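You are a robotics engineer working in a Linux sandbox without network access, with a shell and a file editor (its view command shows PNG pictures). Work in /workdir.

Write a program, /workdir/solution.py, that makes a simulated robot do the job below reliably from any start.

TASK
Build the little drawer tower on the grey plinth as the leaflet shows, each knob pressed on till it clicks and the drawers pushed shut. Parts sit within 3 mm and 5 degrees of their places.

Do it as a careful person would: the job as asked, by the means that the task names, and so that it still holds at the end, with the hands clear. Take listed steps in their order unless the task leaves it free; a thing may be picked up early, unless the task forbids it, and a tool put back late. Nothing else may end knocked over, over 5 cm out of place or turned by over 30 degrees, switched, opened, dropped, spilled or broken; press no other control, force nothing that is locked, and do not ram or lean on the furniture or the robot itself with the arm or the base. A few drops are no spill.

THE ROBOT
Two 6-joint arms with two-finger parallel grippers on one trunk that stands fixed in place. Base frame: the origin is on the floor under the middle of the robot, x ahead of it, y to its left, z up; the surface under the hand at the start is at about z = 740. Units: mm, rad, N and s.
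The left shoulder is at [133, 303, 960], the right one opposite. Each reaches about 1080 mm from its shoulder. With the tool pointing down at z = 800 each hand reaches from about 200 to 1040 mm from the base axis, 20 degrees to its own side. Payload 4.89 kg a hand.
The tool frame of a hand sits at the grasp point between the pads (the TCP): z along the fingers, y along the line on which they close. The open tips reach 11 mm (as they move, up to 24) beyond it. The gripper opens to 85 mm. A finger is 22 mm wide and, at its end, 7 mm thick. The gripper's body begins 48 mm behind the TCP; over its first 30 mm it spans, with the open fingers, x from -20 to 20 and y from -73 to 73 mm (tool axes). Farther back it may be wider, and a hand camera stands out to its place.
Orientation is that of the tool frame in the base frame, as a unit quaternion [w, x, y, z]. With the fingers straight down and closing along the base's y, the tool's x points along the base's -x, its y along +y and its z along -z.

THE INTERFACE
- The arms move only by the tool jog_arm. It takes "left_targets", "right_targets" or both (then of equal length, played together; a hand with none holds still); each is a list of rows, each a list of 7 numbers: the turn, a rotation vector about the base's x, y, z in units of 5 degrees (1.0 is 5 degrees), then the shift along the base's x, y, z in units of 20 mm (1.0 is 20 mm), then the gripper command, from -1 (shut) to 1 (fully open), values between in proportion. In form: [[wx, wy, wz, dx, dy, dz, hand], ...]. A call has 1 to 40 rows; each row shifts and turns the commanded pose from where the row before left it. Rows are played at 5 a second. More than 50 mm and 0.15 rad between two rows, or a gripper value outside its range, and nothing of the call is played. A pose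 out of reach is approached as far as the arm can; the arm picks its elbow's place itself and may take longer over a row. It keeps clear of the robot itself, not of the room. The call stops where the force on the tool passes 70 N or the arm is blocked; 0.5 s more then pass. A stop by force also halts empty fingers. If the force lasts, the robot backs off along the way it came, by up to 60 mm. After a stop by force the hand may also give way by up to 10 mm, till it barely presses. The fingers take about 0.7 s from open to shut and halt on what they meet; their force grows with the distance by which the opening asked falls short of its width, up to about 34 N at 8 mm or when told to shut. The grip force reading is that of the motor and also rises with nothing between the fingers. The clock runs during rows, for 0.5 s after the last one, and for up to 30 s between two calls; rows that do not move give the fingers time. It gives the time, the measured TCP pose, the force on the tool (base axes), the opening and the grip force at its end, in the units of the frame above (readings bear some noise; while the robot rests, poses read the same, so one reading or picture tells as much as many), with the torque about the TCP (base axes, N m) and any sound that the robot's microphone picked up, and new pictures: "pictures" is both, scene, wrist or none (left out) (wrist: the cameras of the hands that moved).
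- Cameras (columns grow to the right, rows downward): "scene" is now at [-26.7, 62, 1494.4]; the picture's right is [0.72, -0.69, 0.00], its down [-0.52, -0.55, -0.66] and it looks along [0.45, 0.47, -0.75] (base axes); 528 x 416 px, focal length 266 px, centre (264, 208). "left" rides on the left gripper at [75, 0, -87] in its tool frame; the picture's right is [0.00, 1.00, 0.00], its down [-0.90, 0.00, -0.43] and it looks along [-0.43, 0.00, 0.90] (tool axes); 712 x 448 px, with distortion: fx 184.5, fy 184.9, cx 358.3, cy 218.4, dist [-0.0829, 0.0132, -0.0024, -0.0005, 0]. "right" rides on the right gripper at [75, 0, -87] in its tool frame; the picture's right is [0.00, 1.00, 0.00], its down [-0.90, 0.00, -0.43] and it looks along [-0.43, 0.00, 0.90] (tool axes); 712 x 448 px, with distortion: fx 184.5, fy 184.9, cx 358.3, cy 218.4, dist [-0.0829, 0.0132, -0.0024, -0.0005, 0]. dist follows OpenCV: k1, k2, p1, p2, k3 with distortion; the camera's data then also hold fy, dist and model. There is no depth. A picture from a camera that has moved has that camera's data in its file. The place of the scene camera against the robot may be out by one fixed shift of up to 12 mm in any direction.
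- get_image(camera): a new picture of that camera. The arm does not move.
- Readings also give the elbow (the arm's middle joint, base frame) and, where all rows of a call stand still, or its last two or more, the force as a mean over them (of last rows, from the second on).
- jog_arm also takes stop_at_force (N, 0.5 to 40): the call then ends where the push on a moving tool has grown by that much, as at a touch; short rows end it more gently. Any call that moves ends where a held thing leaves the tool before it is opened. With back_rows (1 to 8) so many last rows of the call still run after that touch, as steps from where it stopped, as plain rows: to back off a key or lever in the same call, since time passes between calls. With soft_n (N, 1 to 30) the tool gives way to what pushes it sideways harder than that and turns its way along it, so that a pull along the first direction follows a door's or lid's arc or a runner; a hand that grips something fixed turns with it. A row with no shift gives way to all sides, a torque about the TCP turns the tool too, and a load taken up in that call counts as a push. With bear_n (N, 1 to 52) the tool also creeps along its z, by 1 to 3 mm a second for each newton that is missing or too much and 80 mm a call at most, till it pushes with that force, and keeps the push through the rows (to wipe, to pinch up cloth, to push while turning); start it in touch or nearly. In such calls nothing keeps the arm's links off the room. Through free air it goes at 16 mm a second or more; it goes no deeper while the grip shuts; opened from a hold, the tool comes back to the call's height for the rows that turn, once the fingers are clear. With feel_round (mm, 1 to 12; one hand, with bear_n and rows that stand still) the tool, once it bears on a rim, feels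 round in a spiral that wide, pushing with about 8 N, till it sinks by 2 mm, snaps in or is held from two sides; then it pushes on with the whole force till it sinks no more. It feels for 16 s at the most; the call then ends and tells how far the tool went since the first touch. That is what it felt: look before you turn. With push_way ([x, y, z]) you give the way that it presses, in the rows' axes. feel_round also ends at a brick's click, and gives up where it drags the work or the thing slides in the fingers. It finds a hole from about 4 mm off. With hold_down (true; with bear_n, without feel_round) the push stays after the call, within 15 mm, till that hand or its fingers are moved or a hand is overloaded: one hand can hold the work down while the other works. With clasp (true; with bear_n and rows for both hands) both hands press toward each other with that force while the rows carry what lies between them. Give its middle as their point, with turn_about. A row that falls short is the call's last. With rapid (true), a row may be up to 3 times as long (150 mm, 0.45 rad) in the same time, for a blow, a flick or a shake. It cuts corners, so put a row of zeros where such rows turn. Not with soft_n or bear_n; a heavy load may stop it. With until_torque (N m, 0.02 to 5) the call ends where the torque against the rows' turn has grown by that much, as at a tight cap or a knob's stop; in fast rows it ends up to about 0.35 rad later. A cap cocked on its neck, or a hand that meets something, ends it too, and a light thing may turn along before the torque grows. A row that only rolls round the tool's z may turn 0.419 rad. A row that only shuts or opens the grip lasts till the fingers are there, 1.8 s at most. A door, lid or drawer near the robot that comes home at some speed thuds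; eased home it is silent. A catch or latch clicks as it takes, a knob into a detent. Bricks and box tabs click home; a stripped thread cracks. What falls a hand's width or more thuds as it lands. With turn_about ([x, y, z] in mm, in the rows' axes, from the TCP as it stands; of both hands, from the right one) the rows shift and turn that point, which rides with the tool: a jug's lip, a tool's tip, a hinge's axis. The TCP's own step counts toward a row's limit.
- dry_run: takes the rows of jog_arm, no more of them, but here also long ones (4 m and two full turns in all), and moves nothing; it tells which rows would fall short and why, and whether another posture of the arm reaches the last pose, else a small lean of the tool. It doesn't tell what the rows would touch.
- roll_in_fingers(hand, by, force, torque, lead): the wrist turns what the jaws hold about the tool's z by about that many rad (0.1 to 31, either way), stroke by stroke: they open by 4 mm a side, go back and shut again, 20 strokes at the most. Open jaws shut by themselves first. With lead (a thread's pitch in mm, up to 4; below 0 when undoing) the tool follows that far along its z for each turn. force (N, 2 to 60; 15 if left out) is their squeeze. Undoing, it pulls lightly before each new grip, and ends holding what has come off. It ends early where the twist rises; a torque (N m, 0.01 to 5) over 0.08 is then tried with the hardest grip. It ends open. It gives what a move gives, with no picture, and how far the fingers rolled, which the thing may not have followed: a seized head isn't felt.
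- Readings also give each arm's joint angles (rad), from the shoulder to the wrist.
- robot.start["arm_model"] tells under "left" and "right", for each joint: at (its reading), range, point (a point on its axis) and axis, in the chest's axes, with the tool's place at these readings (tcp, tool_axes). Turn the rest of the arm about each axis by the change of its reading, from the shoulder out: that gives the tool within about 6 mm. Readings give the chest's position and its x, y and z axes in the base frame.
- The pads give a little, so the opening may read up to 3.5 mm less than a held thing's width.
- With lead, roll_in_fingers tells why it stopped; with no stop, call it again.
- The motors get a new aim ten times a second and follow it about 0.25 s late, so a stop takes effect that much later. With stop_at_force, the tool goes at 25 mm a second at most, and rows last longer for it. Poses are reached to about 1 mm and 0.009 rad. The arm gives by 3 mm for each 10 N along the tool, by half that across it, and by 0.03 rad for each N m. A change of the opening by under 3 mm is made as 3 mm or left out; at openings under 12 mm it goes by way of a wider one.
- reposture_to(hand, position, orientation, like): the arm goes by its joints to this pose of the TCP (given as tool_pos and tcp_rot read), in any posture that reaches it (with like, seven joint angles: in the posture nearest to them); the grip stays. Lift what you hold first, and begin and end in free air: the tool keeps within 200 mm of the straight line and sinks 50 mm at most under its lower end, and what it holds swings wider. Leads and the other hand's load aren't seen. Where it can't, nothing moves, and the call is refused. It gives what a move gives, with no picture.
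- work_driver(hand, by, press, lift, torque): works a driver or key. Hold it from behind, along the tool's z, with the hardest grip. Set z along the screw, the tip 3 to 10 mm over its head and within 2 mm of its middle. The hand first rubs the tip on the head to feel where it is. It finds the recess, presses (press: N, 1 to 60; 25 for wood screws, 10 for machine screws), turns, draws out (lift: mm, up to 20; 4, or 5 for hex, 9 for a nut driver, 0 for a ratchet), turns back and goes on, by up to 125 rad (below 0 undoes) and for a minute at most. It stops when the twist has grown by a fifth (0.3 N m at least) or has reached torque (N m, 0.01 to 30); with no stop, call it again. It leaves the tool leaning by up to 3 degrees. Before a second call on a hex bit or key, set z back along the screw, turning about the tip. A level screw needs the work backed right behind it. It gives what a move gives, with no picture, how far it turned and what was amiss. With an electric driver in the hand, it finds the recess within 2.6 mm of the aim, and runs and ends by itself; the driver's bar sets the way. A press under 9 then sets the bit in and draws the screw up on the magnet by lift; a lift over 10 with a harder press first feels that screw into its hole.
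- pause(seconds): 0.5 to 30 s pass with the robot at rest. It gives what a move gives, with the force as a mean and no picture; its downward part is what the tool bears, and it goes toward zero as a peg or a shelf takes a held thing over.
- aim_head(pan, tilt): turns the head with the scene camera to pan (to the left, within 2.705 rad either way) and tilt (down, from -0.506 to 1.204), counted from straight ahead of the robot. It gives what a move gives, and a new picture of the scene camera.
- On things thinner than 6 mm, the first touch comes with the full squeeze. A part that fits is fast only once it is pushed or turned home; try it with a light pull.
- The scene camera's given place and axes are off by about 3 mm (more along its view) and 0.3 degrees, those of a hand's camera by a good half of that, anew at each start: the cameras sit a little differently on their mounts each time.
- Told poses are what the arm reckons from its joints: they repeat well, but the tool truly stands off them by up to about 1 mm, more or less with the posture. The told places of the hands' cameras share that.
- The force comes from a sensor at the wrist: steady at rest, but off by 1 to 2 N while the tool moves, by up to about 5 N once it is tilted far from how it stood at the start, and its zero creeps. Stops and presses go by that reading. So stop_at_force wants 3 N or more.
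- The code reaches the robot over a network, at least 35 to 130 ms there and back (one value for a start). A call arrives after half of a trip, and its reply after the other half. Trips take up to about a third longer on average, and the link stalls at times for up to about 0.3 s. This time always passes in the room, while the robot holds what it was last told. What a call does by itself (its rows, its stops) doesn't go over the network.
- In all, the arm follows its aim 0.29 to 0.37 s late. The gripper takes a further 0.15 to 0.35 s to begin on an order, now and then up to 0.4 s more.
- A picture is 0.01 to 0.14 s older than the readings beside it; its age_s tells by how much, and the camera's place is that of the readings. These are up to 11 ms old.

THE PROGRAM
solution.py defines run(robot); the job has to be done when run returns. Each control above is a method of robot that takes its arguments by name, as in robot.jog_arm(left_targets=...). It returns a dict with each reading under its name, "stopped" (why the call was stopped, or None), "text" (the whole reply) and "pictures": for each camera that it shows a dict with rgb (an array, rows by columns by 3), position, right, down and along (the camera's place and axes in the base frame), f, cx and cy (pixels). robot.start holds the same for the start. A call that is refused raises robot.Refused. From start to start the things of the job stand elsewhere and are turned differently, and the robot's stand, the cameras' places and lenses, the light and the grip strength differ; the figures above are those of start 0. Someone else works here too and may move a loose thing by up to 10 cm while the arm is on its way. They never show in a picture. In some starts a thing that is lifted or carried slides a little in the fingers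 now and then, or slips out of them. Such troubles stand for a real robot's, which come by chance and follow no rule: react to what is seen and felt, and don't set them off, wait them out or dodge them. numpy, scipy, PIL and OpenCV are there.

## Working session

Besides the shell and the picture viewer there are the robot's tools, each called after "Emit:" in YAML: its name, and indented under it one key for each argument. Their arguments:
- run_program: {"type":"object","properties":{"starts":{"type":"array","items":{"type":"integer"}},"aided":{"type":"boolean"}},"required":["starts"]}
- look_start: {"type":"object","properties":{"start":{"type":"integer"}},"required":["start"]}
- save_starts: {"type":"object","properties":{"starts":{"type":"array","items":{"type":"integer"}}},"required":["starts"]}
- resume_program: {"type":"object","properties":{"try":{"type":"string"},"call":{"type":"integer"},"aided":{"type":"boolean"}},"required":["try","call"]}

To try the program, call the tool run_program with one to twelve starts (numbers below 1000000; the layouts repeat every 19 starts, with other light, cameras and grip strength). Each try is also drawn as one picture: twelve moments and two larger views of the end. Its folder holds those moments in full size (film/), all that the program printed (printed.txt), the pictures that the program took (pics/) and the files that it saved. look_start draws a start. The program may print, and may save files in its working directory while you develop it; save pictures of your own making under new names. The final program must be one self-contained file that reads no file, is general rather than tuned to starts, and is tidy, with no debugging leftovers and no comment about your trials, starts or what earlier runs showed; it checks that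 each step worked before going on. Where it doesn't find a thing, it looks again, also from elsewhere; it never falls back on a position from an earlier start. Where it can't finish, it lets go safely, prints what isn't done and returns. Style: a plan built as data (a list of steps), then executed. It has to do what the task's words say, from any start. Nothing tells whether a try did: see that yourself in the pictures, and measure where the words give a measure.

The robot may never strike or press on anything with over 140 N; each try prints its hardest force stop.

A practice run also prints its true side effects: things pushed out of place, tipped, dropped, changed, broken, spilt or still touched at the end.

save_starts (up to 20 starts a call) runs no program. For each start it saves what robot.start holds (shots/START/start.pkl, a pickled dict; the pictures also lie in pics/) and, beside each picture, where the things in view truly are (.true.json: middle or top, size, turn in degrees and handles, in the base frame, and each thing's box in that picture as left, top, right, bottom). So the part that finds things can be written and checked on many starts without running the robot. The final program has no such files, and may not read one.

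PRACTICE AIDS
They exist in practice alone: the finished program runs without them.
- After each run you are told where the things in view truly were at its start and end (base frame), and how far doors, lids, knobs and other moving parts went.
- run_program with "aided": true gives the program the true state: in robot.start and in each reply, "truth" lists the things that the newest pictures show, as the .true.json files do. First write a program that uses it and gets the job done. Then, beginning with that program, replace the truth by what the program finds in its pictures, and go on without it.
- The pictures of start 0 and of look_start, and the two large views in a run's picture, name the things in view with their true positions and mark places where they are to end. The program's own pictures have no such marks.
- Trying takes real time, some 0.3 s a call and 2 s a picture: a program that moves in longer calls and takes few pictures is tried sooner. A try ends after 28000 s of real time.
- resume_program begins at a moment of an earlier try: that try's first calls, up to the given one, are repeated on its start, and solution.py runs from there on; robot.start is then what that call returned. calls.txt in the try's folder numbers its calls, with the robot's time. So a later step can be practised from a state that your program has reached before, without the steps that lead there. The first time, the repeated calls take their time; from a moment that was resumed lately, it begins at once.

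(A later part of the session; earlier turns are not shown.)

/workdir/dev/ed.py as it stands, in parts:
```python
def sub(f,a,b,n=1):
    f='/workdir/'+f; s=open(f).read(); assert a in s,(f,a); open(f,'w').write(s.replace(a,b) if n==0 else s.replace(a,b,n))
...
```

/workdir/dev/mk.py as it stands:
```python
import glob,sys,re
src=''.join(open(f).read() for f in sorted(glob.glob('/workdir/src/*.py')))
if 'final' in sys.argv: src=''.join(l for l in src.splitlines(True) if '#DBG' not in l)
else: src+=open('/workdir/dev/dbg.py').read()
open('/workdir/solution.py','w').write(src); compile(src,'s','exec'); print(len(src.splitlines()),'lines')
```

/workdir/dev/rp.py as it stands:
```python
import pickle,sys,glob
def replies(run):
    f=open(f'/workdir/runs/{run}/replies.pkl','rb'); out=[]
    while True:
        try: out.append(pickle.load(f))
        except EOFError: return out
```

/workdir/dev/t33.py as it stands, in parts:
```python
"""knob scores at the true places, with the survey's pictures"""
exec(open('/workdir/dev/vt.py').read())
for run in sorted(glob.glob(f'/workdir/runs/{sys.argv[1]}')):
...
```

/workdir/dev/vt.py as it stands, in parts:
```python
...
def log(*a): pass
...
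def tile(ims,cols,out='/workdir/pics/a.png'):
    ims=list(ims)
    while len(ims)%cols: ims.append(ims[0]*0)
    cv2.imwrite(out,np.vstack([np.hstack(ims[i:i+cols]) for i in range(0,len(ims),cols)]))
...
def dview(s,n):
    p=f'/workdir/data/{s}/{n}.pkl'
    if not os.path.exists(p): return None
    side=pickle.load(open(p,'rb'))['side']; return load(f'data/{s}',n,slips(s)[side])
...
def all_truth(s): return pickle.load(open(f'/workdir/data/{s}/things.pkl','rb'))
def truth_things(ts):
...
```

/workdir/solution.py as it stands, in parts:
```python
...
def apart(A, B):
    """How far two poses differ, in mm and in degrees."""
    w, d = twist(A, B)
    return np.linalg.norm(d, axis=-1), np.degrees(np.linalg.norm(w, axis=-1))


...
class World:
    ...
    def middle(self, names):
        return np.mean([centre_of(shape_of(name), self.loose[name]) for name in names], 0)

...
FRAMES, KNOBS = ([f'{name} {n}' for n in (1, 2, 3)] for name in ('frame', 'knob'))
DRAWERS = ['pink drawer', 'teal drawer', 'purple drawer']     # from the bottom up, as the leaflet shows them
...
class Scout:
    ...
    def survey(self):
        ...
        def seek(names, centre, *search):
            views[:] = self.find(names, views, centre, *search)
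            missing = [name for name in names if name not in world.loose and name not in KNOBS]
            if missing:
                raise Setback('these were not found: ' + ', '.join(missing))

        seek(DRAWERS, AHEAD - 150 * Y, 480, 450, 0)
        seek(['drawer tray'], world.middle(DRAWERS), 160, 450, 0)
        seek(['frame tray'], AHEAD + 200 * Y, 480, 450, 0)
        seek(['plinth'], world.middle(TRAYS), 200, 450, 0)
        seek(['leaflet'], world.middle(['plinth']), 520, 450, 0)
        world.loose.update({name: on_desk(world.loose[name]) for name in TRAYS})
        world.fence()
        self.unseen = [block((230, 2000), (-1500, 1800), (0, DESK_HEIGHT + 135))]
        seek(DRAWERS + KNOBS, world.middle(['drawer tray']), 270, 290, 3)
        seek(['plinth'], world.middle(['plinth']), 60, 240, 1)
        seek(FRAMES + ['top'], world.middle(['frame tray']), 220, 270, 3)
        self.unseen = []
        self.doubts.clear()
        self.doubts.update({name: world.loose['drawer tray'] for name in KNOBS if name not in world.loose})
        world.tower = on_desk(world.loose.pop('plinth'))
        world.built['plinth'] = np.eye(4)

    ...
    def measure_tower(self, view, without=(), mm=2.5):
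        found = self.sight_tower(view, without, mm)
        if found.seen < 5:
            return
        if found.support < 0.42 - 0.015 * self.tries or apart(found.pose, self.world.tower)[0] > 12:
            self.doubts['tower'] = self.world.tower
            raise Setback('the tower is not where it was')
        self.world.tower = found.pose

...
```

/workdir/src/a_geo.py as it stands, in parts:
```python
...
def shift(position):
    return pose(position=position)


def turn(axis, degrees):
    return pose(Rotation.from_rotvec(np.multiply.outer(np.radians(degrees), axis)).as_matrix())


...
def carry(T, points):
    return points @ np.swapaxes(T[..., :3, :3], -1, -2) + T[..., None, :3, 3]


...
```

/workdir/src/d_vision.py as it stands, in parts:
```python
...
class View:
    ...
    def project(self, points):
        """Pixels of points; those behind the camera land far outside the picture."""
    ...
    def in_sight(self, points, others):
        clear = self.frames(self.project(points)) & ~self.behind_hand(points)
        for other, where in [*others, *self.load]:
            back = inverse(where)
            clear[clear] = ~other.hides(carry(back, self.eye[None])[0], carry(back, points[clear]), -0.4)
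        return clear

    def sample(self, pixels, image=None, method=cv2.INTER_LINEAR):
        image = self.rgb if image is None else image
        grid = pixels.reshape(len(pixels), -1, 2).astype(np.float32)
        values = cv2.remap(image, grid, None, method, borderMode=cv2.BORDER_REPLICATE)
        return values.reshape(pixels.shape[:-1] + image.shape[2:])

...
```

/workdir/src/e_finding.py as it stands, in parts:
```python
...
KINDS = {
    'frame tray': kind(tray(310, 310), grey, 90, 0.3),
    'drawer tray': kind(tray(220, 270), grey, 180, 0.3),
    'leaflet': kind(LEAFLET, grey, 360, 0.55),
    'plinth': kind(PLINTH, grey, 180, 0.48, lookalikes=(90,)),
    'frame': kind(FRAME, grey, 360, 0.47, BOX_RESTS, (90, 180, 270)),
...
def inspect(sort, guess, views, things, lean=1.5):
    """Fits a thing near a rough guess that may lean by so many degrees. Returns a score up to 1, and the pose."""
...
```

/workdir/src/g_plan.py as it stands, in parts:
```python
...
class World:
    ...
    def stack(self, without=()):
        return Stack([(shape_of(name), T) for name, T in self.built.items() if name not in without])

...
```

```bash
cd /workdir; cat > dev/t34.py <<'E'
import re,glob,numpy as np
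rows=[]
for f in glob.glob('/workdir/runs/02[0236]_*/log.txt'):
    for l in open(f):
        m=re.match(r'   tower (\S+) (\S+) (\d+) change.*true off \[(.*)\] yaw',l)
        if m: rows.append((float(m[1]),float(m[2]),int(m[3]),np.linalg.norm(np.array(m[4].split(),float)[:2]),f[-19:-8],l))
a=np.array([r[:4] for r in rows]); print(len(a))
for lo,hi in ((5,30),(30,80),(80,150),(150,400)):
    s=a[(a[:,2]>=lo)&(a[:,2]<hi)&(a[:,3]<4)]; print(lo,hi,len(s),np.percentile(s[:,0],[0,1,5,50]) if len(s) else '')
for r in rows:
    if r[3]>4 and r[0]<0.5: print(r[4],r[5][:150].strip())
E
python dev/t34.py; grep -h "find tower" runs/02[0236]_*/log.txt | cut -c1-150
```

```text
760
5 30 60 [0.31   0.3572 0.4195 0.6   ]
30 80 189 [0.41   0.4752 0.5    0.64  ]
80 150 266 [0.38  0.442 0.5   0.63 ]
150 400 237 [0.4  0.42 0.47 0.56]
026_start41 tower 0.47 0.46 178 change (2.9 -2.3 0.9|-0.1 -0.2 -1.3)  [true off [ 0.8 -4.2 -0.2] yaw -0.9]
022_start28 tower 0.43 0.46 84 change (3.5 -10.0 0.8|-0.1 0.0 -0.2)  [true off [8.6 3.4 0.6] yaw -90.1]
   find tower 0.23 0.2 (8.7 10.3 2.4|-0.9 0.7 0.6) (1.9 0.1 -2.9|-1.6 0.1 179.1)
   find tower 0.46 0.46 (0.7 -0.5 -0.6|-0.2 -0.1 0.0) (0.7 -0.6 -0.6|0.1 -0.4 -180.0)
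   find tower 0.43 0.43 (-0.8 0.3 -0.4|-0.2 0.1 -0.1) (-0.8 0.4 -0.4|-0.1 0.1 -0.1)
   find tower 0.43 0.43 (0.9 -0.0 -0.2|-0.2 -0.2 0.0) (0.9 -0.0 -0.2|-0.2 -0.2 0.0)
   find tower 0.42 0.43 (0.8 0.4 -0.0|-0.0 -0.2 0.2) (0.8 0.4 -0.0|0.4 -0.1 -179.7)
   find tower 0.47 0.47 (-0.9 -0.6 -0.8|-0.2 -0.1 -0.2) (-0.9 -0.6 -0.8|-0.2 0.3 179.8)
   find tower 0.41 0.41 (0.6 0.3 -0.3|-0.1 -0.3 0.0) (0.6 0.3 -0.3|-0.1 -0.3 0.0)
   find tower 0.4 0.4 (-1.2 0.0 -0.6|-0.2 -0.0 -0.1) (-1.2 0.0 -0.6|-0.2 -0.0 -0.1)
   find tower 0.44 0.44 (1.0 0.4 -0.5|0.1 -0.2 0.2) (0.9 0.3 -0.5|0.0 -0.1 0.2)
   find tower 0.41 0.41 (-1.0 -0.6 -0.6|-0.3 0.0 -0.2) (-1.0 -0.6 -0.6|-0.3 0.0 -0.2)
   find tower 0.47 0.47 (0.2 0.2 -0.3|-0.2 -0.0 0.0) (0.2 0.2 -0.3|-0.2 -0.0 0.0)
   find tower 0.42 0.42 (0.9 1.0 -0.1|0.1 -0.2 0.2) (1.0 1.0 -0.1|0.1 -0.2 0.2)
   find tower 0.45 0.45 (-0.4 -1.5 -0.2|-0.4 -0.3 -0.0) (-0.4 -1.5 -0.2|-0.4 -0.3 -0.0)
   find tower 0.43 0.43 (-0.1 0.6 -0.6|-0.0 -0.1 -0.1) (-0.1 0.6 -0.6|-0.0 -0.1 -0.1)
   find tower 0.46 0.47 (-1.3 0.2 -0.5|-0.1 0.1 0.0) (-1.1 0.1 -0.5|-0.1 -0.1 -180.0)
   find tower 0.41 0.41 (0.7 -0.3 -0.4|-0.1 -0.0 -0.0) (0.7 -0.3 -0.4|-0.1 -0.0 -0.0)
   find tower 0.39 0.39 (-0.1 -0.1 -0.1|-0.3 0.1 0.0) (-0.1 0.2 -0.2|0.2 0.3 180.0)
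   find tower 0.45 0.45 (0.7 -0.3 -0.0|-0.2 -0.2 0.1) (0.8 -0.3 -0.0|-0.2 -0.3 0.1)
   find tower 0.42 0.42 (0.7 0.2 -0.3|-0.2 -0.4 -0.2) (0.7 0.2 -0.2|-0.2 -0.4 -0.2)
   find tower 0.47 0.47 (-1.9 0.4 -0.5|-0.0 0.2 -0.1) (-1.9 0.4 -0.5|-0.0 0.2 -0.1)
   find tower 0.42 0.42 (0.3 0.1 -0.6|-0.1 0.1 0.1) (0.3 0.1 -0.6|-0.1 0.1 0.1)
   find tower 0.46 0.46 (-0.1 -0.1 -0.7|-0.0 0.1 -0.0) (-0.1 -0.1 -0.7|-0.0 0.1 -0.1)
   find tower 0.43 0.43 (0.4 0.2 -0.4|-0.1 0.0 -0.1) (0.4 0.2 -0.4|-0.1 0.0 -0.1)
   find tower 0.38 0.38 (-0.4 -0.2 -0.8|-0.1 0.1 0.1) (-0.4 -0.2 -0.8|-0.1 0.1 0.1)
   find tower 0.38 0.38 (1.5 -0.7 -0.5|-0.3 -0.3 0.1) (1.4 -0.3 -0.5|0.4 -0.3 -179.9)
   find tower 0.42 0.42 (-0.9 0.3 -0.9|-0.1 0.0 -0.1) (-0.9 0.4 -0.9|-0.1 0.0 -0.1)
   find tower 0.42 0.42 (0.1 -0.0 -0.4|-0.2 -0.1 0.1) (0.1 0.1 -0.4|-0.1 -0.1 0.1)
   find tower 0.43 0.43 (-0.2 -0.2 -0.1|-0.2 -0.1 -0.0) (-0.3 0.0 -0.1|0.1 -0.2 -180.0)
   find tower 0.47 0.47 (-0.5 0.2 -0.5|-0.2 0.1 0.0) (-0.4 0.2 -0.5|-0.1 -0.3 -180.0)
   find tower 0.44 0.44 (0.3 0.4 -0.2|-0.1 -0.1 -0.0) (0.3 0.4 -0.2|-0.1 -0.1 -0.0)
   find tower 0.43 0.43 (0.3 0.6 0.1|-0.1 -0.0 0.0) (0.3 0.9 -0.0|0.0 0.0 -179.9)
   find tower 0.43 0.43 (0.0 -1.6 -0.5|-0.4 -0.1 0.1) (0.1 -1.6 -0.6|-0.4 -0.1 0.1)
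   find tower 0.41 0.41 (-0.2 0.7 -0.4|-0.2 0.0 -0.1) (-0.2 0.9 -0.4|-0.2 0.0 -0.1)
   find tower 0.47 0.47 (0.2 0.9 -0.8|-0.1 0.2 0.2) (0.1 0.9 -0.8|-0.1 0.2 0.2)
   find tower 0.42 0.42 (1.2 -0.5 -0.2|-0.2 -0.4 -0.1) (1.2 -0.4 -0.2|-0.2 -0.4 -0.1)
   find tower 0.46 0.46 (-1.4 -0.3 -0.1|-0.1 0.0 -0.1) (-1.5 -0.3 -0.1|0.1 0.1 179.9)
   find tower 0.42 0.43 (-0.9 -0.4 -0.6|-0.2 0.3 0.1) (-0.9 -0.4 -0.6|-0.2 0.3 0.1)
   find tower 0.42 0.42 (1.5 0.0 -0.6|-0.2 -0.2 -0.1) (1.5 0.3 -0.6|-0.3 0.2 179.9)
   find tower 0.45 0.45 (-0.2 -0.2 -0.2|-0.3 -0.1 0.2) (-0.2 -0.2 -0.2|-0.3 -0.1 0.2)
   find tower 0.46 0.46 (1.2 0.4 -0.4|-0.2 -0.3 -0.0) (1.2 0.3 -0.4|-0.2 -0.3 -0.0)
   find tower 0.42 0.42 (-0.2 0.1 -0.5|-0.2 -0.2 -0.0) (-0.2 0.1 -0.5|-0.1 -0.2 -0.0)
   find tower 0.44 0.44 (-0.4 -0.3 -0.1|-0.2 -0.2 -0.0) (-0.4 -0.3 -0.2|-0.3 0.3 180.0)
   find tower 0.47 0.49 (-0.5 0.4 -0.9|0.0 -0.2 0.0) (-0.6 0.4 -0.9|-0.2 -0.0 180.0)
   find tower 0.53 0.55 (-0.8 0.1 -0.1|-0.2 0.4 0.1) (-0.9 0.8 -0.0|-0.6 -0.0 -179.8)
   find tower 0.6 0.61 (0.4 -0.7 -0.0|-0.1 -0.0 -0.1) (0.4 -0.0 -0.3|0.0 -0.1 179.9)
   find tower 0.58 0.61 (-0.2 0.6 -0.2|-0.1 -0.0 0.0) (-0.1 0.4 -0.2|0.1 -0.3 -180.0)
   find tower 0.59 0.63 (0.3 0.3 -0.5|-0.1 0.0 -0.1) (0.6 0.1 -0.5|0.0 -0.2 -180.0)
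   find tower 0.59 0.6 (0.3 -0.2 0.0|-0.1 -0.0 0.0) (0.4 -0.2 0.1|0.1 -0.2 -179.9)
   find tower 0.55 0.57 (0.3 -0.4 -0.2|-0.2 -0.2 0.0) (0.5 -0.4 -0.1|-0.4 0.3 180.0)
   find tower 0.6 0.62 (-1.1 0.0 0.0|-0.2 0.0 0.1) (-1.0 1.2 0.3|0.1 -0.9 179.9)
   find tower 0.58 0.58 (0.4 -0.5 0.1|-0.3 -0.0 -0.0) (0.4 -0.4 0.1|-0.3 -0.0 -0.0)
   find tower 0.58 0.58 (-0.4 0.2 0.2|-0.3 0.1 -0.1) (-0.3 0.2 0.2|0.1 0.4 179.9)
   find tower 0.56 0.57 (1.5 0.4 0.1|-0.1 -0.3 0.0) (1.6 0.5 0.1|0.5 -0.2 -179.9)
   find tower 0.51 0.54 (-0.7 0.1 0.1|-0.1 -0.2 0.1) (-1.1 0.3 -0.0|0.1 -0.2 -179.9)
   find tower 0.53 0.53 (-0.4 -0.3 0.2|-0.4 -0.1 -0.0) (-0.4 -0.3 0.2|-0.4 -0.1 -0.0)
   find tower 0.54 0.56 (-0.1 -0.3 -0.2|-0.3 0.0 -0.2) (-0.0 0.3 -0.4|-0.0 0.3 179.8)
   find tower 0.67 0.67 (0.1 -1.2 -0.4|-0.2 -0.0 -0.2) (0.1 -1.2 -0.4|-0.2 -0.0 -0.2)
   find tower 0.67 0.67 (-0.3 0.5 -0.8|0.0 0.0 0.1) (-0.3 0.5 -0.8|0.0 0.0 0.1)
   find tower 0.52 0.57 (0.0 2.5 -0.7|0.4 -0.4 0.4) (-0.3 2.2 -0.6|0.5 0.5 -179.7)
   find tower 0.59 0.59 (-0.1 0.1 -0.5|-0.2 0.3 -0.2) (-0.1 0.2 -0.5|-0.1 0.3 -0.1)
   find tower 0.54 0.54 (0.6 0.5 -0.7|-0.0 0.1 -0.0) (0.6 0.5 -0.7|-0.0 0.1 -0.0)
   find tower 0.61 0.61 (-0.0 0.0 -0.5|0.0 0.1 -0.1) (-0.0 0.0 -0.5|0.0 0.1 -0.1)
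   find tower 0.54 0.54 (-0.1 -0.2 -0.7|0.0 0.1 0.0) (-0.0 0.3 -0.7|-0.2 0.3 -179.9)
   find tower 0.61 0.61 (0.4 0.2 -0.6|0.0 0.0 0.0) (0.6 -0.6 -0.9|-0.2 -0.0 0.1)
   find tower 0.54 0.54 (-0.4 -0.9 -0.6|-0.2 0.2 -0.2) (-0.4 -0.9 -0.6|-0.2 0.2 -0.2)
   find tower 0.56 0.56 (-0.1 0.0 -0.6|-0.2 0.2 0.2) (-0.1 0.0 -0.6|-0.2 0.2 0.2)
   find tower 0.58 0.58 (0.2 0.4 -0.7|-0.1 0.1 0.0) (0.2 0.4 -0.7|-0.1 0.1 0.1)
   find tower 0.56 0.56 (0.1 0.6 -0.6|0.0 0.2 -0.1) (-0.0 0.5 -0.6|-0.0 0.2 -0.1)
   find tower 0.58 0.58 (-0.2 -0.4 -0.5|-0.1 0.2 0.2) (-0.2 -0.4 -0.5|-0.1 0.2 0.2)
   find tower 0.54 0.54 (0.2 0.3 -0.8|0.1 0.1 -0.0) (0.2 0.2 -0.8|0.0 0.1 -0.0)
   find tower 0.57 0.57 (0.0 -0.9 -0.4|-0.3 0.1 -0.1) (0.0 -0.8 -0.4|-0.3 0.1 -0.1)
   find tower 0.56 0.56 (0.0 0.8 -0.6|0.0 0.1 -0.1) (0.0 0.8 -0.6|-0.0 0.1 -0.1)
   find tower 0.56 0.56 (0.2 -0.4 -0.6|-0.1 0.0 -0.1) (0.2 -0.4 -0.6|-0.1 0.0 -0.1)
   find tower 0.55 0.55 (-0.2 0.3 -0.4|-0.1 0.2 0.1) (-0.2 0.2 -0.4|-0.1 0.2 0.1)
   find tower 0.58 0.58 (-0.4 -0.1 -0.3|-0.1 0.2 0.1) (-0.4 -0.1 -0.3|-0.1 0.2 0.1)
   find tower 0.58 0.58 (0.0 -0.1 -0.6|-0.1 0.2 -0.0) (0.1 -0.1 -0.6|-0.1 0.2 -0.0)
   find tower 0.59 0.58 (0.2 -0.2 -0.5|-0.1 0.1 -0.0) (0.2 -0.2 -0.5|-0.1 0.1 -0.0)
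   find tower 0.57 0.57 (0.3 0.3 -0.5|-0.1 0.1 -0.1) (0.3 0.3 -0.5|-0.1 0.1 -0.0)
   find tower 0.6 0.6 (-0.3 -0.1 -0.8|-0.0 0.1 0.1) (-0.3 -0.1 -0.8|-0.1 0.1 0.1)
   find tower 0.55 0.56 (0.1 -0.0 -0.7|-0.2 0.1 0.0) (-0.1 0.0 -0.7|-0.1 0.1 0.1)
   find tower 0.59 0.59 (-0.4 0.0 -0.2|-0.1 0.2 -0.0) (-0.4 0.0 -0.2|-0.1 0.2 -0.0)
   find tower 0.59 0.59 (0.0 -0.3 -0.6|-0.2 0.2 0.0) (0.0 -0.3 -0.6|-0.1 0.2 0.1)
   find tower 0.56 0.56 (0.4 0.5 -0.4|-0.0 0.1 -0.1) (0.5 0.5 -0.4|-0.0 0.1 -0.1)
   find tower 0.56 0.56 (-0.2 -0.1 -0.7|-0.0 0.2 0.2) (-0.2 -0.1 -0.7|-0.0 0.2 0.2)
   find tower 0.59 0.59 (-0.1 0.0 -0.6|-0.1 0.2 -0.1) (-0.1 0.0 -0.6|-0.1 0.2 -0.1)
   find tower 0.57 0.57 (0.3 0.1 -0.5|-0.1 0.1 -0.1) (0.2 0.2 -0.5|-0.0 0.1 -0.1)
   find tower 0.55 0.55 (0.0 0.0 -0.7|-0.1 0.1 0.1) (-0.0 -0.0 -0.7|-0.1 0.1 0.1)
   find tower 0.54 0.55 (0.0 -0.3 -0.7|-0.1 0.1 0.0) (-0.0 -0.3 -0.7|-0.1 0.1 0.1)
   find tower 0.57 0.57 (-0.5 -0.1 -0.5|-0.1 0.2 0.1) (-0.4 -0.1 -0.5|-0.1 0.2 0.1)
   find tower 0.58 0.58 (0.0 0.0 -0.4|-0.1 0.2 0.0) (0.0 0.0 -0.3|-0.1 0.2 0.0)
   find tower 0.59 0.59 (0.2 0.5 -0.5|-0.0 0.1 -0.1) (0.2 0.4 -0.5|-0.0 0.1 -0.0)
   find tower 0.56 0.56 (-0.1 -0.5 -0.4|-0.2 0.2 0.1) (-0.2 -0.3 -0.5|-0.1 0.2 0.0)
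   find tower 0.59 0.59 (-0.0 -0.1 -0.2|-0.2 0.3 -0.2) (-0.0 -0.1 -0.2|-0.2 0.3 -0.2)
   find tower 0.58 0.58 (0.2 0.1 -0.6|-0.1 0.2 0.1) (0.1 0.1 -0.6|-0.1 0.2 0.1)
   find tower 0.57 0.57 (0.0 0.5 -0.7|0.0 0.2 -0.1) (0.0 0.5 -0.7|0.0 0.2 -0.1)
   find tower 0.55 0.55 (-0.2 -0.4 -0.7|-0.1 0.2 0.0) (-0.2 -0.4 -0.7|-0.1 0.2 0.0)
   find tower 0.6 0.6 (0.2 0.1 -0.6|-0.0 0.1 0.0) (0.2 0.1 -0.6|-0.1 0.1 0.0)
   find tower 0.54 0.54 (-0.1 -0.2 -0.6|-0.2 0.2 -0.1) (-0.1 -0.2 -0.6|-0.2 0.2 -0.1)
   find tower 0.54 0.54 (-0.1 0.3 -0.4|-0.1 0.2 0.0) (-0.1 0.3 -0.4|-0.1 0.2 0.0)
   find tower 0.28 0.33 (-9.2 0.4 1.6|-0.7 -0.4 0.2) (-2.0 0.2 9.2|0.2 2.1 90.0)
   find tower 0.3 0.28 (11.5 11.4 3.2|-1.0 -0.0 1.7) (9.6 11.6 -1.1|-1.9 1.0 1.8)
   find tower 0.29 0.29 (0.1 2.1 -1.2|-0.3 -1.1 0.3) (-8.8 -4.2 -3.9|-0.2 0.4 -92.6)
   find tower 0.29 0.29 (1.9 -1.1 1.6|-0.4 -0.6 -0.5) (-3.0 -0.5 -1.1|-1.0 -2.6 -0.6)
   find tower 0.28 0.27 (-1.5 -0.2 2.0|-1.7 0.2 0.5) (-10.0 -6.2 -3.1|-0.0 -1.3 -92.4)
   find tower 0.32 0.33 (-1.1 -0.7 1.3|-3.2 -1.2 -2.0) (-8.2 -5.9 -3.0|1.1 -2.4 -92.9)
   find tower 0.27 0.28 (2.4 1.5 1.3|-1.1 -0.6 1.6) (-3.0 1.2 0.1|-2.1 -2.2 1.0)
   find tower 0.31 0.34 (-3.8 -13.4 0.2|-0.8 -1.3 -1.8) (-12.3 -7.7 -7.6|0.8 0.3 86.9)
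   find tower 0.3 0.3 (2.2 11.9 3.7|-1.2 0.7 1.2) (-2.0 12.7 1.5|-0.8 2.1 2.1)
   find tower 0.31 0.32 (-0.1 -0.1 0.8|-2.8 -2.9 -0.1) (-9.3 -4.6 -1.6|0.3 -0.7 -91.9)
   find tower 0.32 0.31 (-1.5 -0.4 3.3|-1.9 1.6 -0.3) (-10.0 8.5 -3.5|-2.5 -1.9 -90.8)
   find tower 0.58 0.61 (-0.7 0.2 0.3|0.1 0.5 0.2) (-1.2 0.3 0.3|-1.0 0.2 -179.8)
   find tower 0.55 0.55 (1.0 -0.6 -0.1|-0.0 -0.2 0.1) (1.0 -0.6 -0.1|0.0 -0.3 0.1)
   find tower 0.51 0.51 (-0.2 -0.8 -0.4|-0.2 -0.2 -0.0) (-0.2 -0.7 -0.4|-0.1 -0.2 -0.0)
   find tower 0.52 0.52 (0.1 0.4 -0.5|-0.1 -0.1 -0.1) (0.1 0.4 -0.5|-0.1 -0.1 -0.0)
   find tower 0.5 0.52 (0.3 0.7 -0.5|0.1 -0.2 -0.1) (0.3 1.3 -0.4|-0.3 -0.4 179.9)
   find tower 0.52 0.52 (-0.7 -0.8 -0.1|-0.2 -0.1 0.0) (-0.7 -0.8 -0.1|-0.2 -0.0 0.0)
   find tower 0.48 0.48 (0.2 0.9 0.1|0.0 -0.1 0.1) (0.0 1.9 0.3|0.0 -0.5 180.0)
   find tower 0.54 0.54 (0.1 -1.0 -0.1|-0.1 -0.2 -0.1) (0.0 -0.5 -0.0|-0.3 -0.0 180.0)
   find tower 0.5 0.5 (-0.3 0.1 -0.3|0.0 -0.1 0.3) (-0.3 0.1 -0.3|0.0 -0.1 0.3)
   find tower 0.53 0.53 (0.7 0.1 -0.5|0.0 -0.2 -0.3) (0.7 0.1 -0.5|0.0 -0.2 -0.3)
   find tower 0.45 0.46 (-1.0 1.6 -0.4|0.6 0.1 -0.0) (-0.9 0.8 -0.3|0.3 0.1 0.0)
   find tower 0.49 0.49 (1.1 -1.7 -0.1|-0.0 -0.4 0.1) (1.1 -1.7 -0.1|-0.0 -0.3 0.1)
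   find tower 0.53 0.54 (0.6 0.4 -0.2|0.0 -0.4 -0.1) (0.6 1.1 -0.2|-0.7 -0.4 179.8)
   find tower 0.52 0.53 (-0.7 -0.5 -0.3|-0.1 -0.3 0.1) (-0.8 0.3 -0.3|-0.4 -0.2 180.0)
   find tower 0.65 0.65 (-1.0 -0.1 -0.7|0.1 0.6 0.2) (-1.0 -0.1 -0.7|0.2 0.5 0.1)
   find tower 0.31 0.29 (-0.8 1.6 -2.2|0.4 -0.2 0.0) (1.6 1.8 -2.4|0.4 -1.0 0.4)
   find tower 0.62 0.62 (0.2 1.8 -0.0|-0.2 -0.1 0.0) (0.2 1.8 0.0|-0.2 -0.1 0.0)
   find tower 0.53 0.53 (1.1 -0.5 -0.8|-0.0 -0.4 0.6) (1.1 -0.5 -0.8|0.0 -0.4 0.6)
   find tower 0.54 0.54 (-0.5 -0.5 -0.6|-0.1 -0.0 0.0) (-0.5 -0.6 -0.7|-0.1 -0.0 0.1)
   find tower 0.54 0.54 (0.2 2.0 -1.0|0.5 -0.1 -0.0) (0.1 1.5 -1.1|0.3 -0.1 0.1)
   find tower 0.51 0.51 (0.4 -2.2 -0.6|-0.1 -0.2 0.1) (0.3 -2.2 -0.6|-0.1 -0.2 0.2)
   find tower 0.5 0.21 (0.6 2.0 -1.2|0.3 -0.5 -0.3) (43.0 -145.3 3.4|0.9 4.5 25.3)
   find tower 0.51 0.51 (-0.3 -1.4 -1.1|-0.0 -0.4 0.4) (-0.3 -1.5 -1.1|-0.1 -0.4 0.4)
   find tower 0.53 0.53 (0.4 1.1 -0.5|0.3 -0.3 -0.2) (0.4 1.1 -0.5|0.3 -0.3 -0.2)
   find tower 0.5 0.21 (-0.0 -0.1 -0.6|0.2 -0.3 -0.2) (57.0 -31.8 5.0|0.2 -0.8 -11.7)
   find tower 0.53 0.53 (0.2 -1.2 -0.6|-0.1 -0.4 0.1) (0.2 -1.2 -0.6|-0.1 -0.4 0.1)
   find tower 0.54 0.53 (-0.6 0.3 0.2|0.0 0.1 0.1) (-0.3 0.3 0.2|0.0 -0.3 0.2)
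   find tower 0.49 0.49 (-0.4 -0.5 0.1|0.0 -0.1 0.3) (-0.3 -0.4 0.1|0.0 -0.2 0.2)
   find tower 0.49 0.49 (1.2 1.2 -0.5|0.3 -0.5 -0.4) (1.2 1.2 -0.4|0.3 -0.5 -0.4)
   find tower 0.56 0.56 (-0.1 -0.7 -0.9|0.1 -0.5 0.1) (-0.1 -0.8 -1.0|0.0 -0.5 0.1)
   find tower 0.55 0.55 (-0.7 -0.0 -0.3|-0.0 -0.3 -0.1) (-0.7 -0.0 -0.3|0.0 -0.3 -0.1)
   find tower 0.49 0.19 (0.3 0.4 -0.2|0.1 -0.4 0.0) (54.8 -124.5 0.4|3.9 1.8 27.1)
   find tower 0.51 0.21 (0.6 0.8 -0.5|0.4 -0.6 0.0) (54.6 -139.6 1.3|0.7 -0.0 25.7)
   find tower 0.54 0.54 (-1.2 -0.7 -0.6|0.1 -0.3 -0.0) (-1.2 -0.7 -0.6|0.1 -0.3 -0.1)
   find tower 0.52 0.22 (0.7 0.4 0.3|0.5 -0.4 -0.0) (103.2 -127.4 4.3|-1.7 0.5 23.2)
   find tower 0.52 0.21 (-1.0 -0.2 -0.6|0.3 -0.1 0.4) (58.0 -142.7 0.2|1.0 -0.4 24.5)
   find tower 0.51 0.51 (0.8 -0.1 -0.9|0.1 -0.4 -0.4) (0.9 -0.2 -0.7|0.1 -0.4 -0.4)
   find tower 0.55 0.55 (-0.4 0.5 -0.2|0.3 -0.3 -0.0) (-0.3 0.5 -0.2|0.3 -0.3 -0.0)
   find tower 0.54 0.54 (0.1 -0.6 -0.5|0.2 -0.3 0.0) (0.1 -0.7 -0.5|0.2 -0.3 0.0)
   find tower 0.53 0.2 (-0.4 0.6 -0.4|0.4 -0.1 0.2) (39.0 -144.8 3.8|2.3 2.4 25.0)
   find tower 0.53 0.54 (-0.2 -0.1 -1.0|0.2 -0.2 0.1) (-0.0 0.2 -0.7|0.7 -0.2 -0.0)
   find tower 0.52 0.52 (0.8 -0.4 -1.1|0.1 -0.3 -0.4) (0.8 -0.4 -1.1|0.1 -0.3 -0.4)
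   find tower 0.51 0.51 (-0.0 -0.7 -0.9|0.1 -0.3 0.3) (-0.0 -0.7 -0.9|0.0 -0.3 0.3)
   find tower 0.49 0.49 (-0.2 -0.5 -0.5|-0.1 -0.3 0.0) (-0.2 -0.5 -0.5|-0.1 -0.3 -0.0)
   find tower 0.55 0.56 (0.2 0.9 -0.7|0.2 -0.4 -0.0) (0.2 0.9 -0.6|0.2 -0.4 -0.0)
   find tower 0.55 0.55 (0.1 -0.7 -0.5|-0.1 -0.4 -0.0) (0.1 -0.7 -0.5|-0.1 -0.4 -0.0)
   find tower 0.55 0.55 (0.0 0.4 -0.4|0.1 -0.4 -0.0) (0.0 0.4 -0.4|0.1 -0.4 -0.0)
   find tower 0.57 0.57 (-0.2 0.6 -0.4|0.3 -0.3 0.1) (-0.3 0.6 -0.4|0.3 -0.3 0.1)
   find tower 0.56 0.56 (0.1 -1.1 -0.5|-0.2 -0.3 -0.2) (0.1 -1.1 -0.5|-0.2 -0.3 -0.2)
   find tower 0.58 0.58 (-0.1 1.3 -0.3|0.2 -0.3 0.1) (-0.1 1.3 -0.3|0.2 -0.3 0.1)
   find tower 0.57 0.57 (-0.3 -0.7 -0.6|0.0 -0.3 0.1) (-0.3 -0.7 -0.6|0.0 -0.3 0.1)
   find tower 0.58 0.58 (0.4 0.0 -0.6|0.0 -0.4 -0.1) (0.3 0.0 -0.5|0.0 -0.4 -0.1)
   find tower 0.6 0.6 (-0.6 0.2 -0.3|0.2 -0.2 0.0) (-0.6 0.2 -0.3|0.2 -0.2 0.0)
   find tower 0.55 0.55 (0.4 -0.5 -0.6|-0.0 -0.3 0.1) (0.4 -0.5 -0.6|-0.0 -0.3 0.1)
   find tower 0.57 0.57 (0.3 0.2 -0.5|0.0 -0.4 -0.0) (0.3 0.2 -0.5|0.0 -0.4 -0.0)
   find tower 0.59 0.58 (-0.2 -0.0 -0.2|0.0 -0.3 -0.1) (-0.2 -0.0 -0.2|0.0 -0.3 -0.1)
   find tower 0.57 0.57 (-0.1 0.0 -0.2|0.0 -0.3 -0.0) (-0.2 0.0 -0.2|0.0 -0.3 -0.0)
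   find tower 0.56 0.56 (0.1 0.2 -0.2|0.1 -0.2 0.1) (0.1 0.1 -0.2|0.1 -0.2 0.1)
   find tower 0.6 0.6 (-0.6 -0.1 -0.5|-0.3 -0.0 -0.1) (-0.6 -0.1 -0.5|-0.3 -0.0 -0.1)
   find tower 0.59 0.58 (-0.5 -0.4 -1.1|-0.5 0.1 -0.2) (1.0 -0.1 -1.5|-0.4 -0.6 -0.3)
   find tower 0.4 0.4 (-0.4 0.4 -0.6|-0.2 -0.0 -0.2) (-0.5 0.4 -0.6|-0.3 -0.0 -0.2)
   find tower 0.45 0.44 (0.5 -0.6 -0.2|-0.6 -0.2 0.3) (0.3 1.3 -1.0|0.1 -0.1 0.2)
   find tower 0.54 0.54 (-0.9 0.0 0.3|0.0 -0.1 -0.2) (-0.9 0.1 0.3|0.0 -0.1 -0.2)
   find tower 0.5 0.5 (0.9 -0.8 -1.3|0.1 -0.2 -0.2) (0.9 -0.8 -1.3|0.1 -0.2 -0.2)
   find tower 0.5 0.5 (1.0 1.2 -1.0|0.6 -0.0 1.3) (1.0 1.2 -1.0|0.6 -0.0 1.3)
   find tower 0.66 0.66 (-1.0 2.2 1.2|0.3 0.1 -0.1) (-1.0 2.2 1.2|0.3 0.0 -0.1)
```

```bash
cd /workdir; ls runs/026_start54 runs/026_start54/film; cat runs/026_start54/printed.txt | head; grep "^site" runs/02[36]_*/log.txt | cut -c1-80
```

```text
runs/026_start54:
calls.txt
film
film.png
log.txt
pics
printed.txt
replies.pkl
solution.py

runs/026_start54/film:
00_0s.png
01_28s.png
02_60s.png
03_92s.png
04_152s.png
05_194s.png
06_231s.png
07_293s.png
08_369s.png
09_458s.png
10_538s.png
11_635s.png
runs/023_start38/log.txt:site (-21.3 -33.9 0.0|0.0 0.0 -24.0) {'sites': np.int64
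runs/023_start42/log.txt:site (-35.1 -19.1 0.0|0.0 0.0 156.0) {'sites': np.int64
runs/023_start43/log.txt:site (-99.8 -77.7 0.0|-0.0 -0.0 -132.0) {'sites': np.in
runs/023_start45/log.txt:site (0.0 0.0 0.0|-0.0 -0.0 -156.0) {'sites': np.int64(
runs/023_start46/log.txt:site (37.6 -13.8 0.0|0.0 0.0 132.0) {'sites': np.int64(
runs/023_start47/log.txt:site (30.0 26.4 0.0|0.0 0.0 24.0) {'sites': np.int64(38
runs/023_start52/log.txt:site (20.8 -34.1 0.0|-0.0 -0.0 -168.0) {'sites': np.int
runs/026_start39/log.txt:site (0.0 -0.0 0.0|0.0 0.0 0.0) {'sites': np.int64(596)
runs/026_start40/log.txt:site (28.4 -28.2 0.0|0.0 0.0 180.0) {'sites': np.int64(
runs/026_start41/log.txt:site (0.0 0.0 0.0|0.0 0.0 156.0) {'sites': np.int64(422
runs/026_start44/log.txt:site (39.8 -3.9 0.0|0.0 0.0 156.0) {'sites': np.int64(2
runs/026_start49/log.txt:site (0.0 0.0 0.0|0.0 0.0 72.0) {'sites': np.int64(926)
runs/026_start53/log.txt:site (35.2 19.0 0.0|0.0 0.0 180.0) {'sites': np.int64(7
runs/026_start54/log.txt:site (-175.0 37.0 0.0|0.0 0.0 180.0) {'sites': np.int64
runs/026_start65/log.txt:site (37.5 -13.9 0.0|0.0 0.0 132.0) {'sites': np.int64(
```

View /workdir/runs/026_start54/film.png

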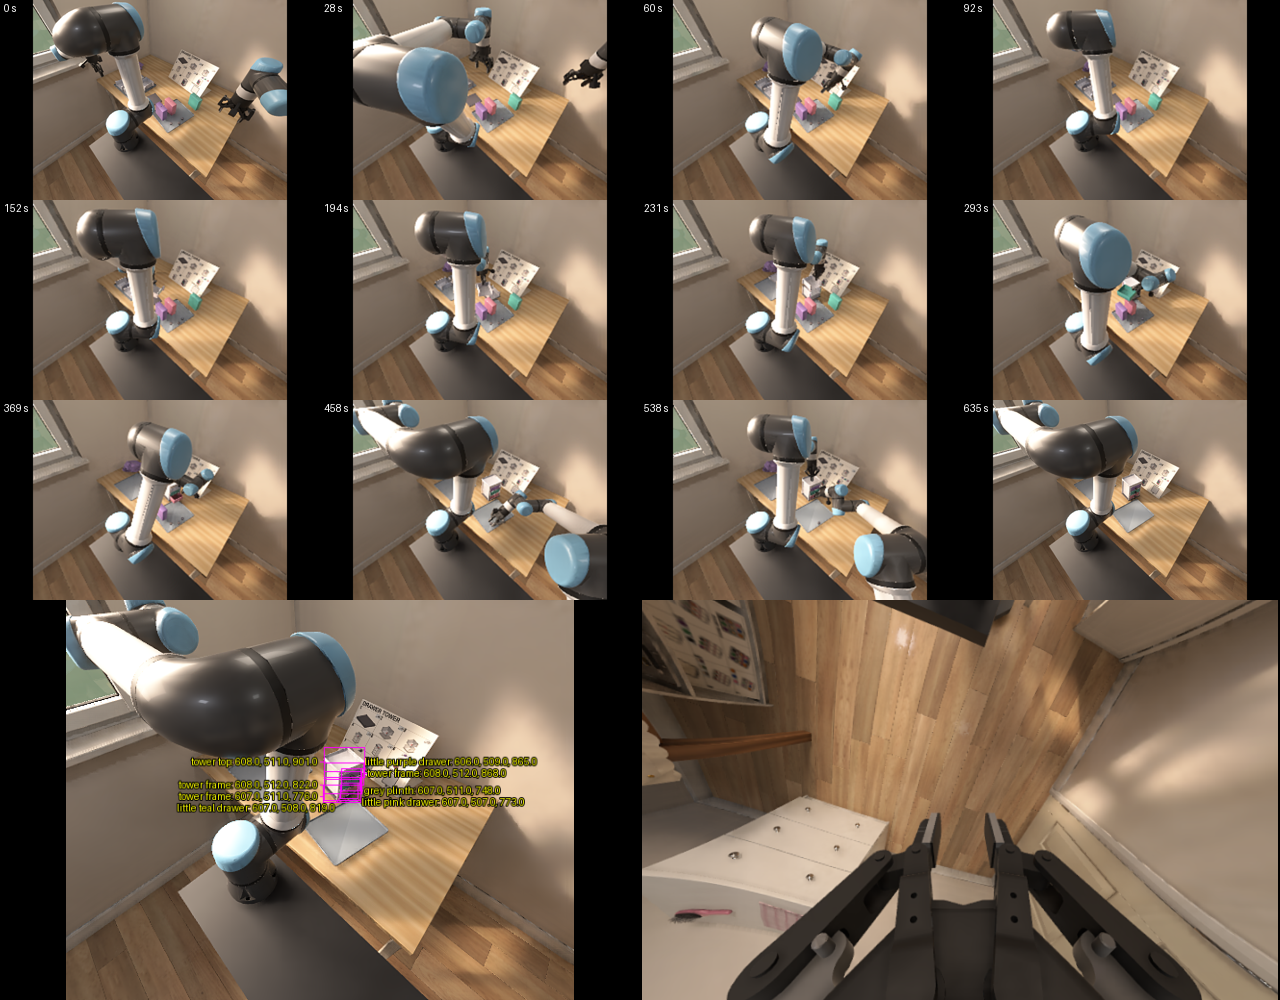

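```bash
cd /workdir; cat > dev/t35.py <<'E'
exec(open('/workdir/dev/vt.py').read())
ims=[]
for s in range(19):
    T=truth_things(all_truth(s))['leaflet']
    vs=[v for v in (dview(s,n) for n in ['s0','s1','s2','s3','s4','c0','c1','c2','c3']) if v]
    score,T=inspect(KINDS['leaflet'],T,vs,[])
    B=T@shift((0,-96,0.5))@turn(X,60)
    u,w=np.meshgrid(np.linspace(-210,210,356),np.linspace(296,0,250)); P=carry(B,np.stack([u,w,0*u],-1).reshape(-1,3)).reshape(250,356,3)
    def worth(v):
        p=P[::25,::25].reshape(-1,3); px=v.project(P[::25,::25]); 
        area=np.abs(np.cross(px[1:,:-1]-px[:-1,:-1],px[:-1,1:]-px[:-1,:-1]))
        ok=v.in_sight(p,[]).reshape(px.shape[:2])[:-1,:-1]
        return (np.sqrt(area)*ok).sum()*((v.eye-B[:3,3])@B[:3,2]>0)*ok.mean()
    v=max(vs,key=worth); im=np.ascontiguousarray(v.sample(v.project(P),method=cv2.INTER_CUBIC)[...,::-1].clip(0,255).astype(np.uint8)); cv2.putText(im,str(s),(5,240),0,.7,(0,0,255),2); ims.append(im)
tile(ims,4)
E
OMP_NUM_THREADS=1 python dev/t35.py 2>&1 | grep -v Deprec | tail -3
```

```text
  area=np.abs(np.cross(px[1:,:-1]-px[:-1,:-1],px[:-1,1:]-px[:-1,:-1]))
```

View /workdir/pics/a.png

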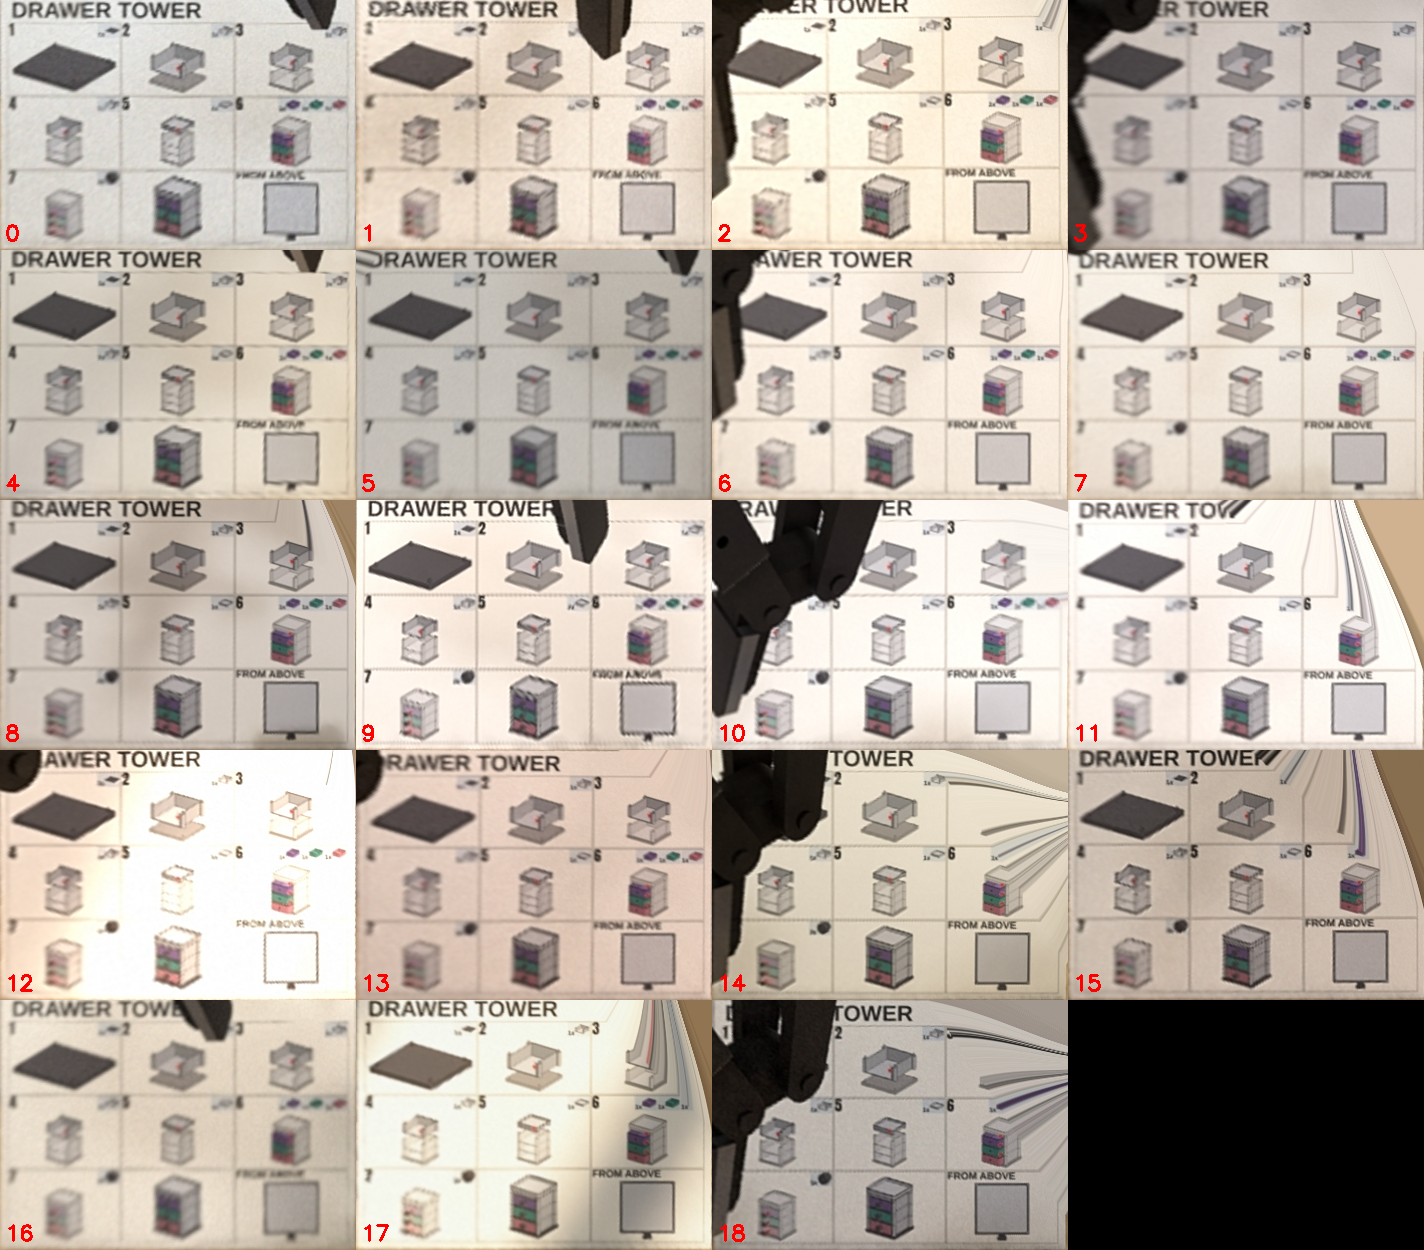

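```bash
cd /workdir/dev; cat ed.py; python - <<'E'
from ed import *
sub('i_build',"""        seek(DRAWERS + KNOBS, world.middle(['drawer tray']), 270, 290, 3)
""","""        seek(DRAWERS, world.middle(['drawer tray']), 270, 290, 3)
        seek(KNOBS, world.middle(['drawer tray']), 190, 260, 0)
""")
sub('i_build',"if found.support < 0.42 - 0.015 * self.tries or apart(found.pose, self.world.tower)","if found.support < 0.4 - 0.01 * self.tries or apart(found.pose, self.world.tower)")
E
cd ..; python dev/mk.py final; awk 'length>120 {print FILENAME":"FNR": "$0}' src/*.py | grep -v '#DBG'; python -m pyflakes solution.py 2>&1 | head; python -m flake8 --version 2>&1 | head -1
```

```text
def sub(f,a,b,n=1):
    f='/workdir/'+f; s=open(f).read(); assert a in s,(f,a); open(f,'w').write(s.replace(a,b) if n==0 else s.replace(a,b,n))
def between_(f,a,b,new):
    f='/workdir/'+f; s=open(f).read(); i=s.index(a); j=s.index(b,i) if b else len(s); open(f,'w').write(s[:i]+new+s[j:])
2031 lines
src/g_plan.py:26:     return aim(along * sin + down * cos, flip * along, rim + (depth - PAD * abs(sin)) * down) @ shift(-fingertip(width) * Z)
src/g_plan.py:36:             costs.append(0.3 * (tilt / 45) ** 2 * (24 / depths[0]) ** 3 + 0.3 * (offset / 35) ** 2 + 1 - depth / depths[0])
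src/g_plan.py:43:     poses = [reaching(np.array([x, 0, DRAWER_HEIGHT / 2]), Y, X, tilt, flip, 24, DRAWER_HEIGHT) for x, tilt, flip in choices]
src/g_plan.py:76: HOLDS = pointings([(angle, (-x, 0, 13), (angle / 55) ** 2 + x / 50) for angle in (0, 20, 40, 55) for x in (0, 20)], 0, 0)
src/g_plan.py:83: PLAY = {                                              # mm and degrees: how far from its place a part is sought, and may be
src/g_plan.py:162:         """Bounds the room a little beyond the outermost things on the sides away from the robot; picks parking places."""
src/g_plan.py:275:         """The best way for an empty hand to come along the frame's z: its cost, and the tool's last pose in the frame."""
src/g_plan.py:392:             return min(stage.placings(step.part, side, grips, goals, stroke)[0].costs.min(initial=np.inf) for side in SIDES)
src/i_build.py:175:         found, wide = (fit(shape, on_desk(world.tower), [view], (off, off, 0.8), (0.15, 0.15, min(0.6 * off, 4)), others)
src/i_build.py:443:             left = arm.feel(shift(((inverse(arm.held) @ world.tower @ place)[1, 3] - PROUD) * start[:3, 1]) @ arm.target, 5.0)
python3.13: No module named pyflakes
python3.13: No module named flake8Traceback (most recent call last):
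  File "<stdin>", line 2, in <module>
  File "/workdir/dev/ed.py", line 2, in sub
    f='/workdir/'+f; s=open(f).read(); assert a in s,(f,a); open(f,'w').write(s.replace(a,b) if n==0 else s.replace(a,b,n))
                       ~~~~^^^
FileNotFoundError: [Errno 2] No such file or directory: '/workdir/i_build'
```

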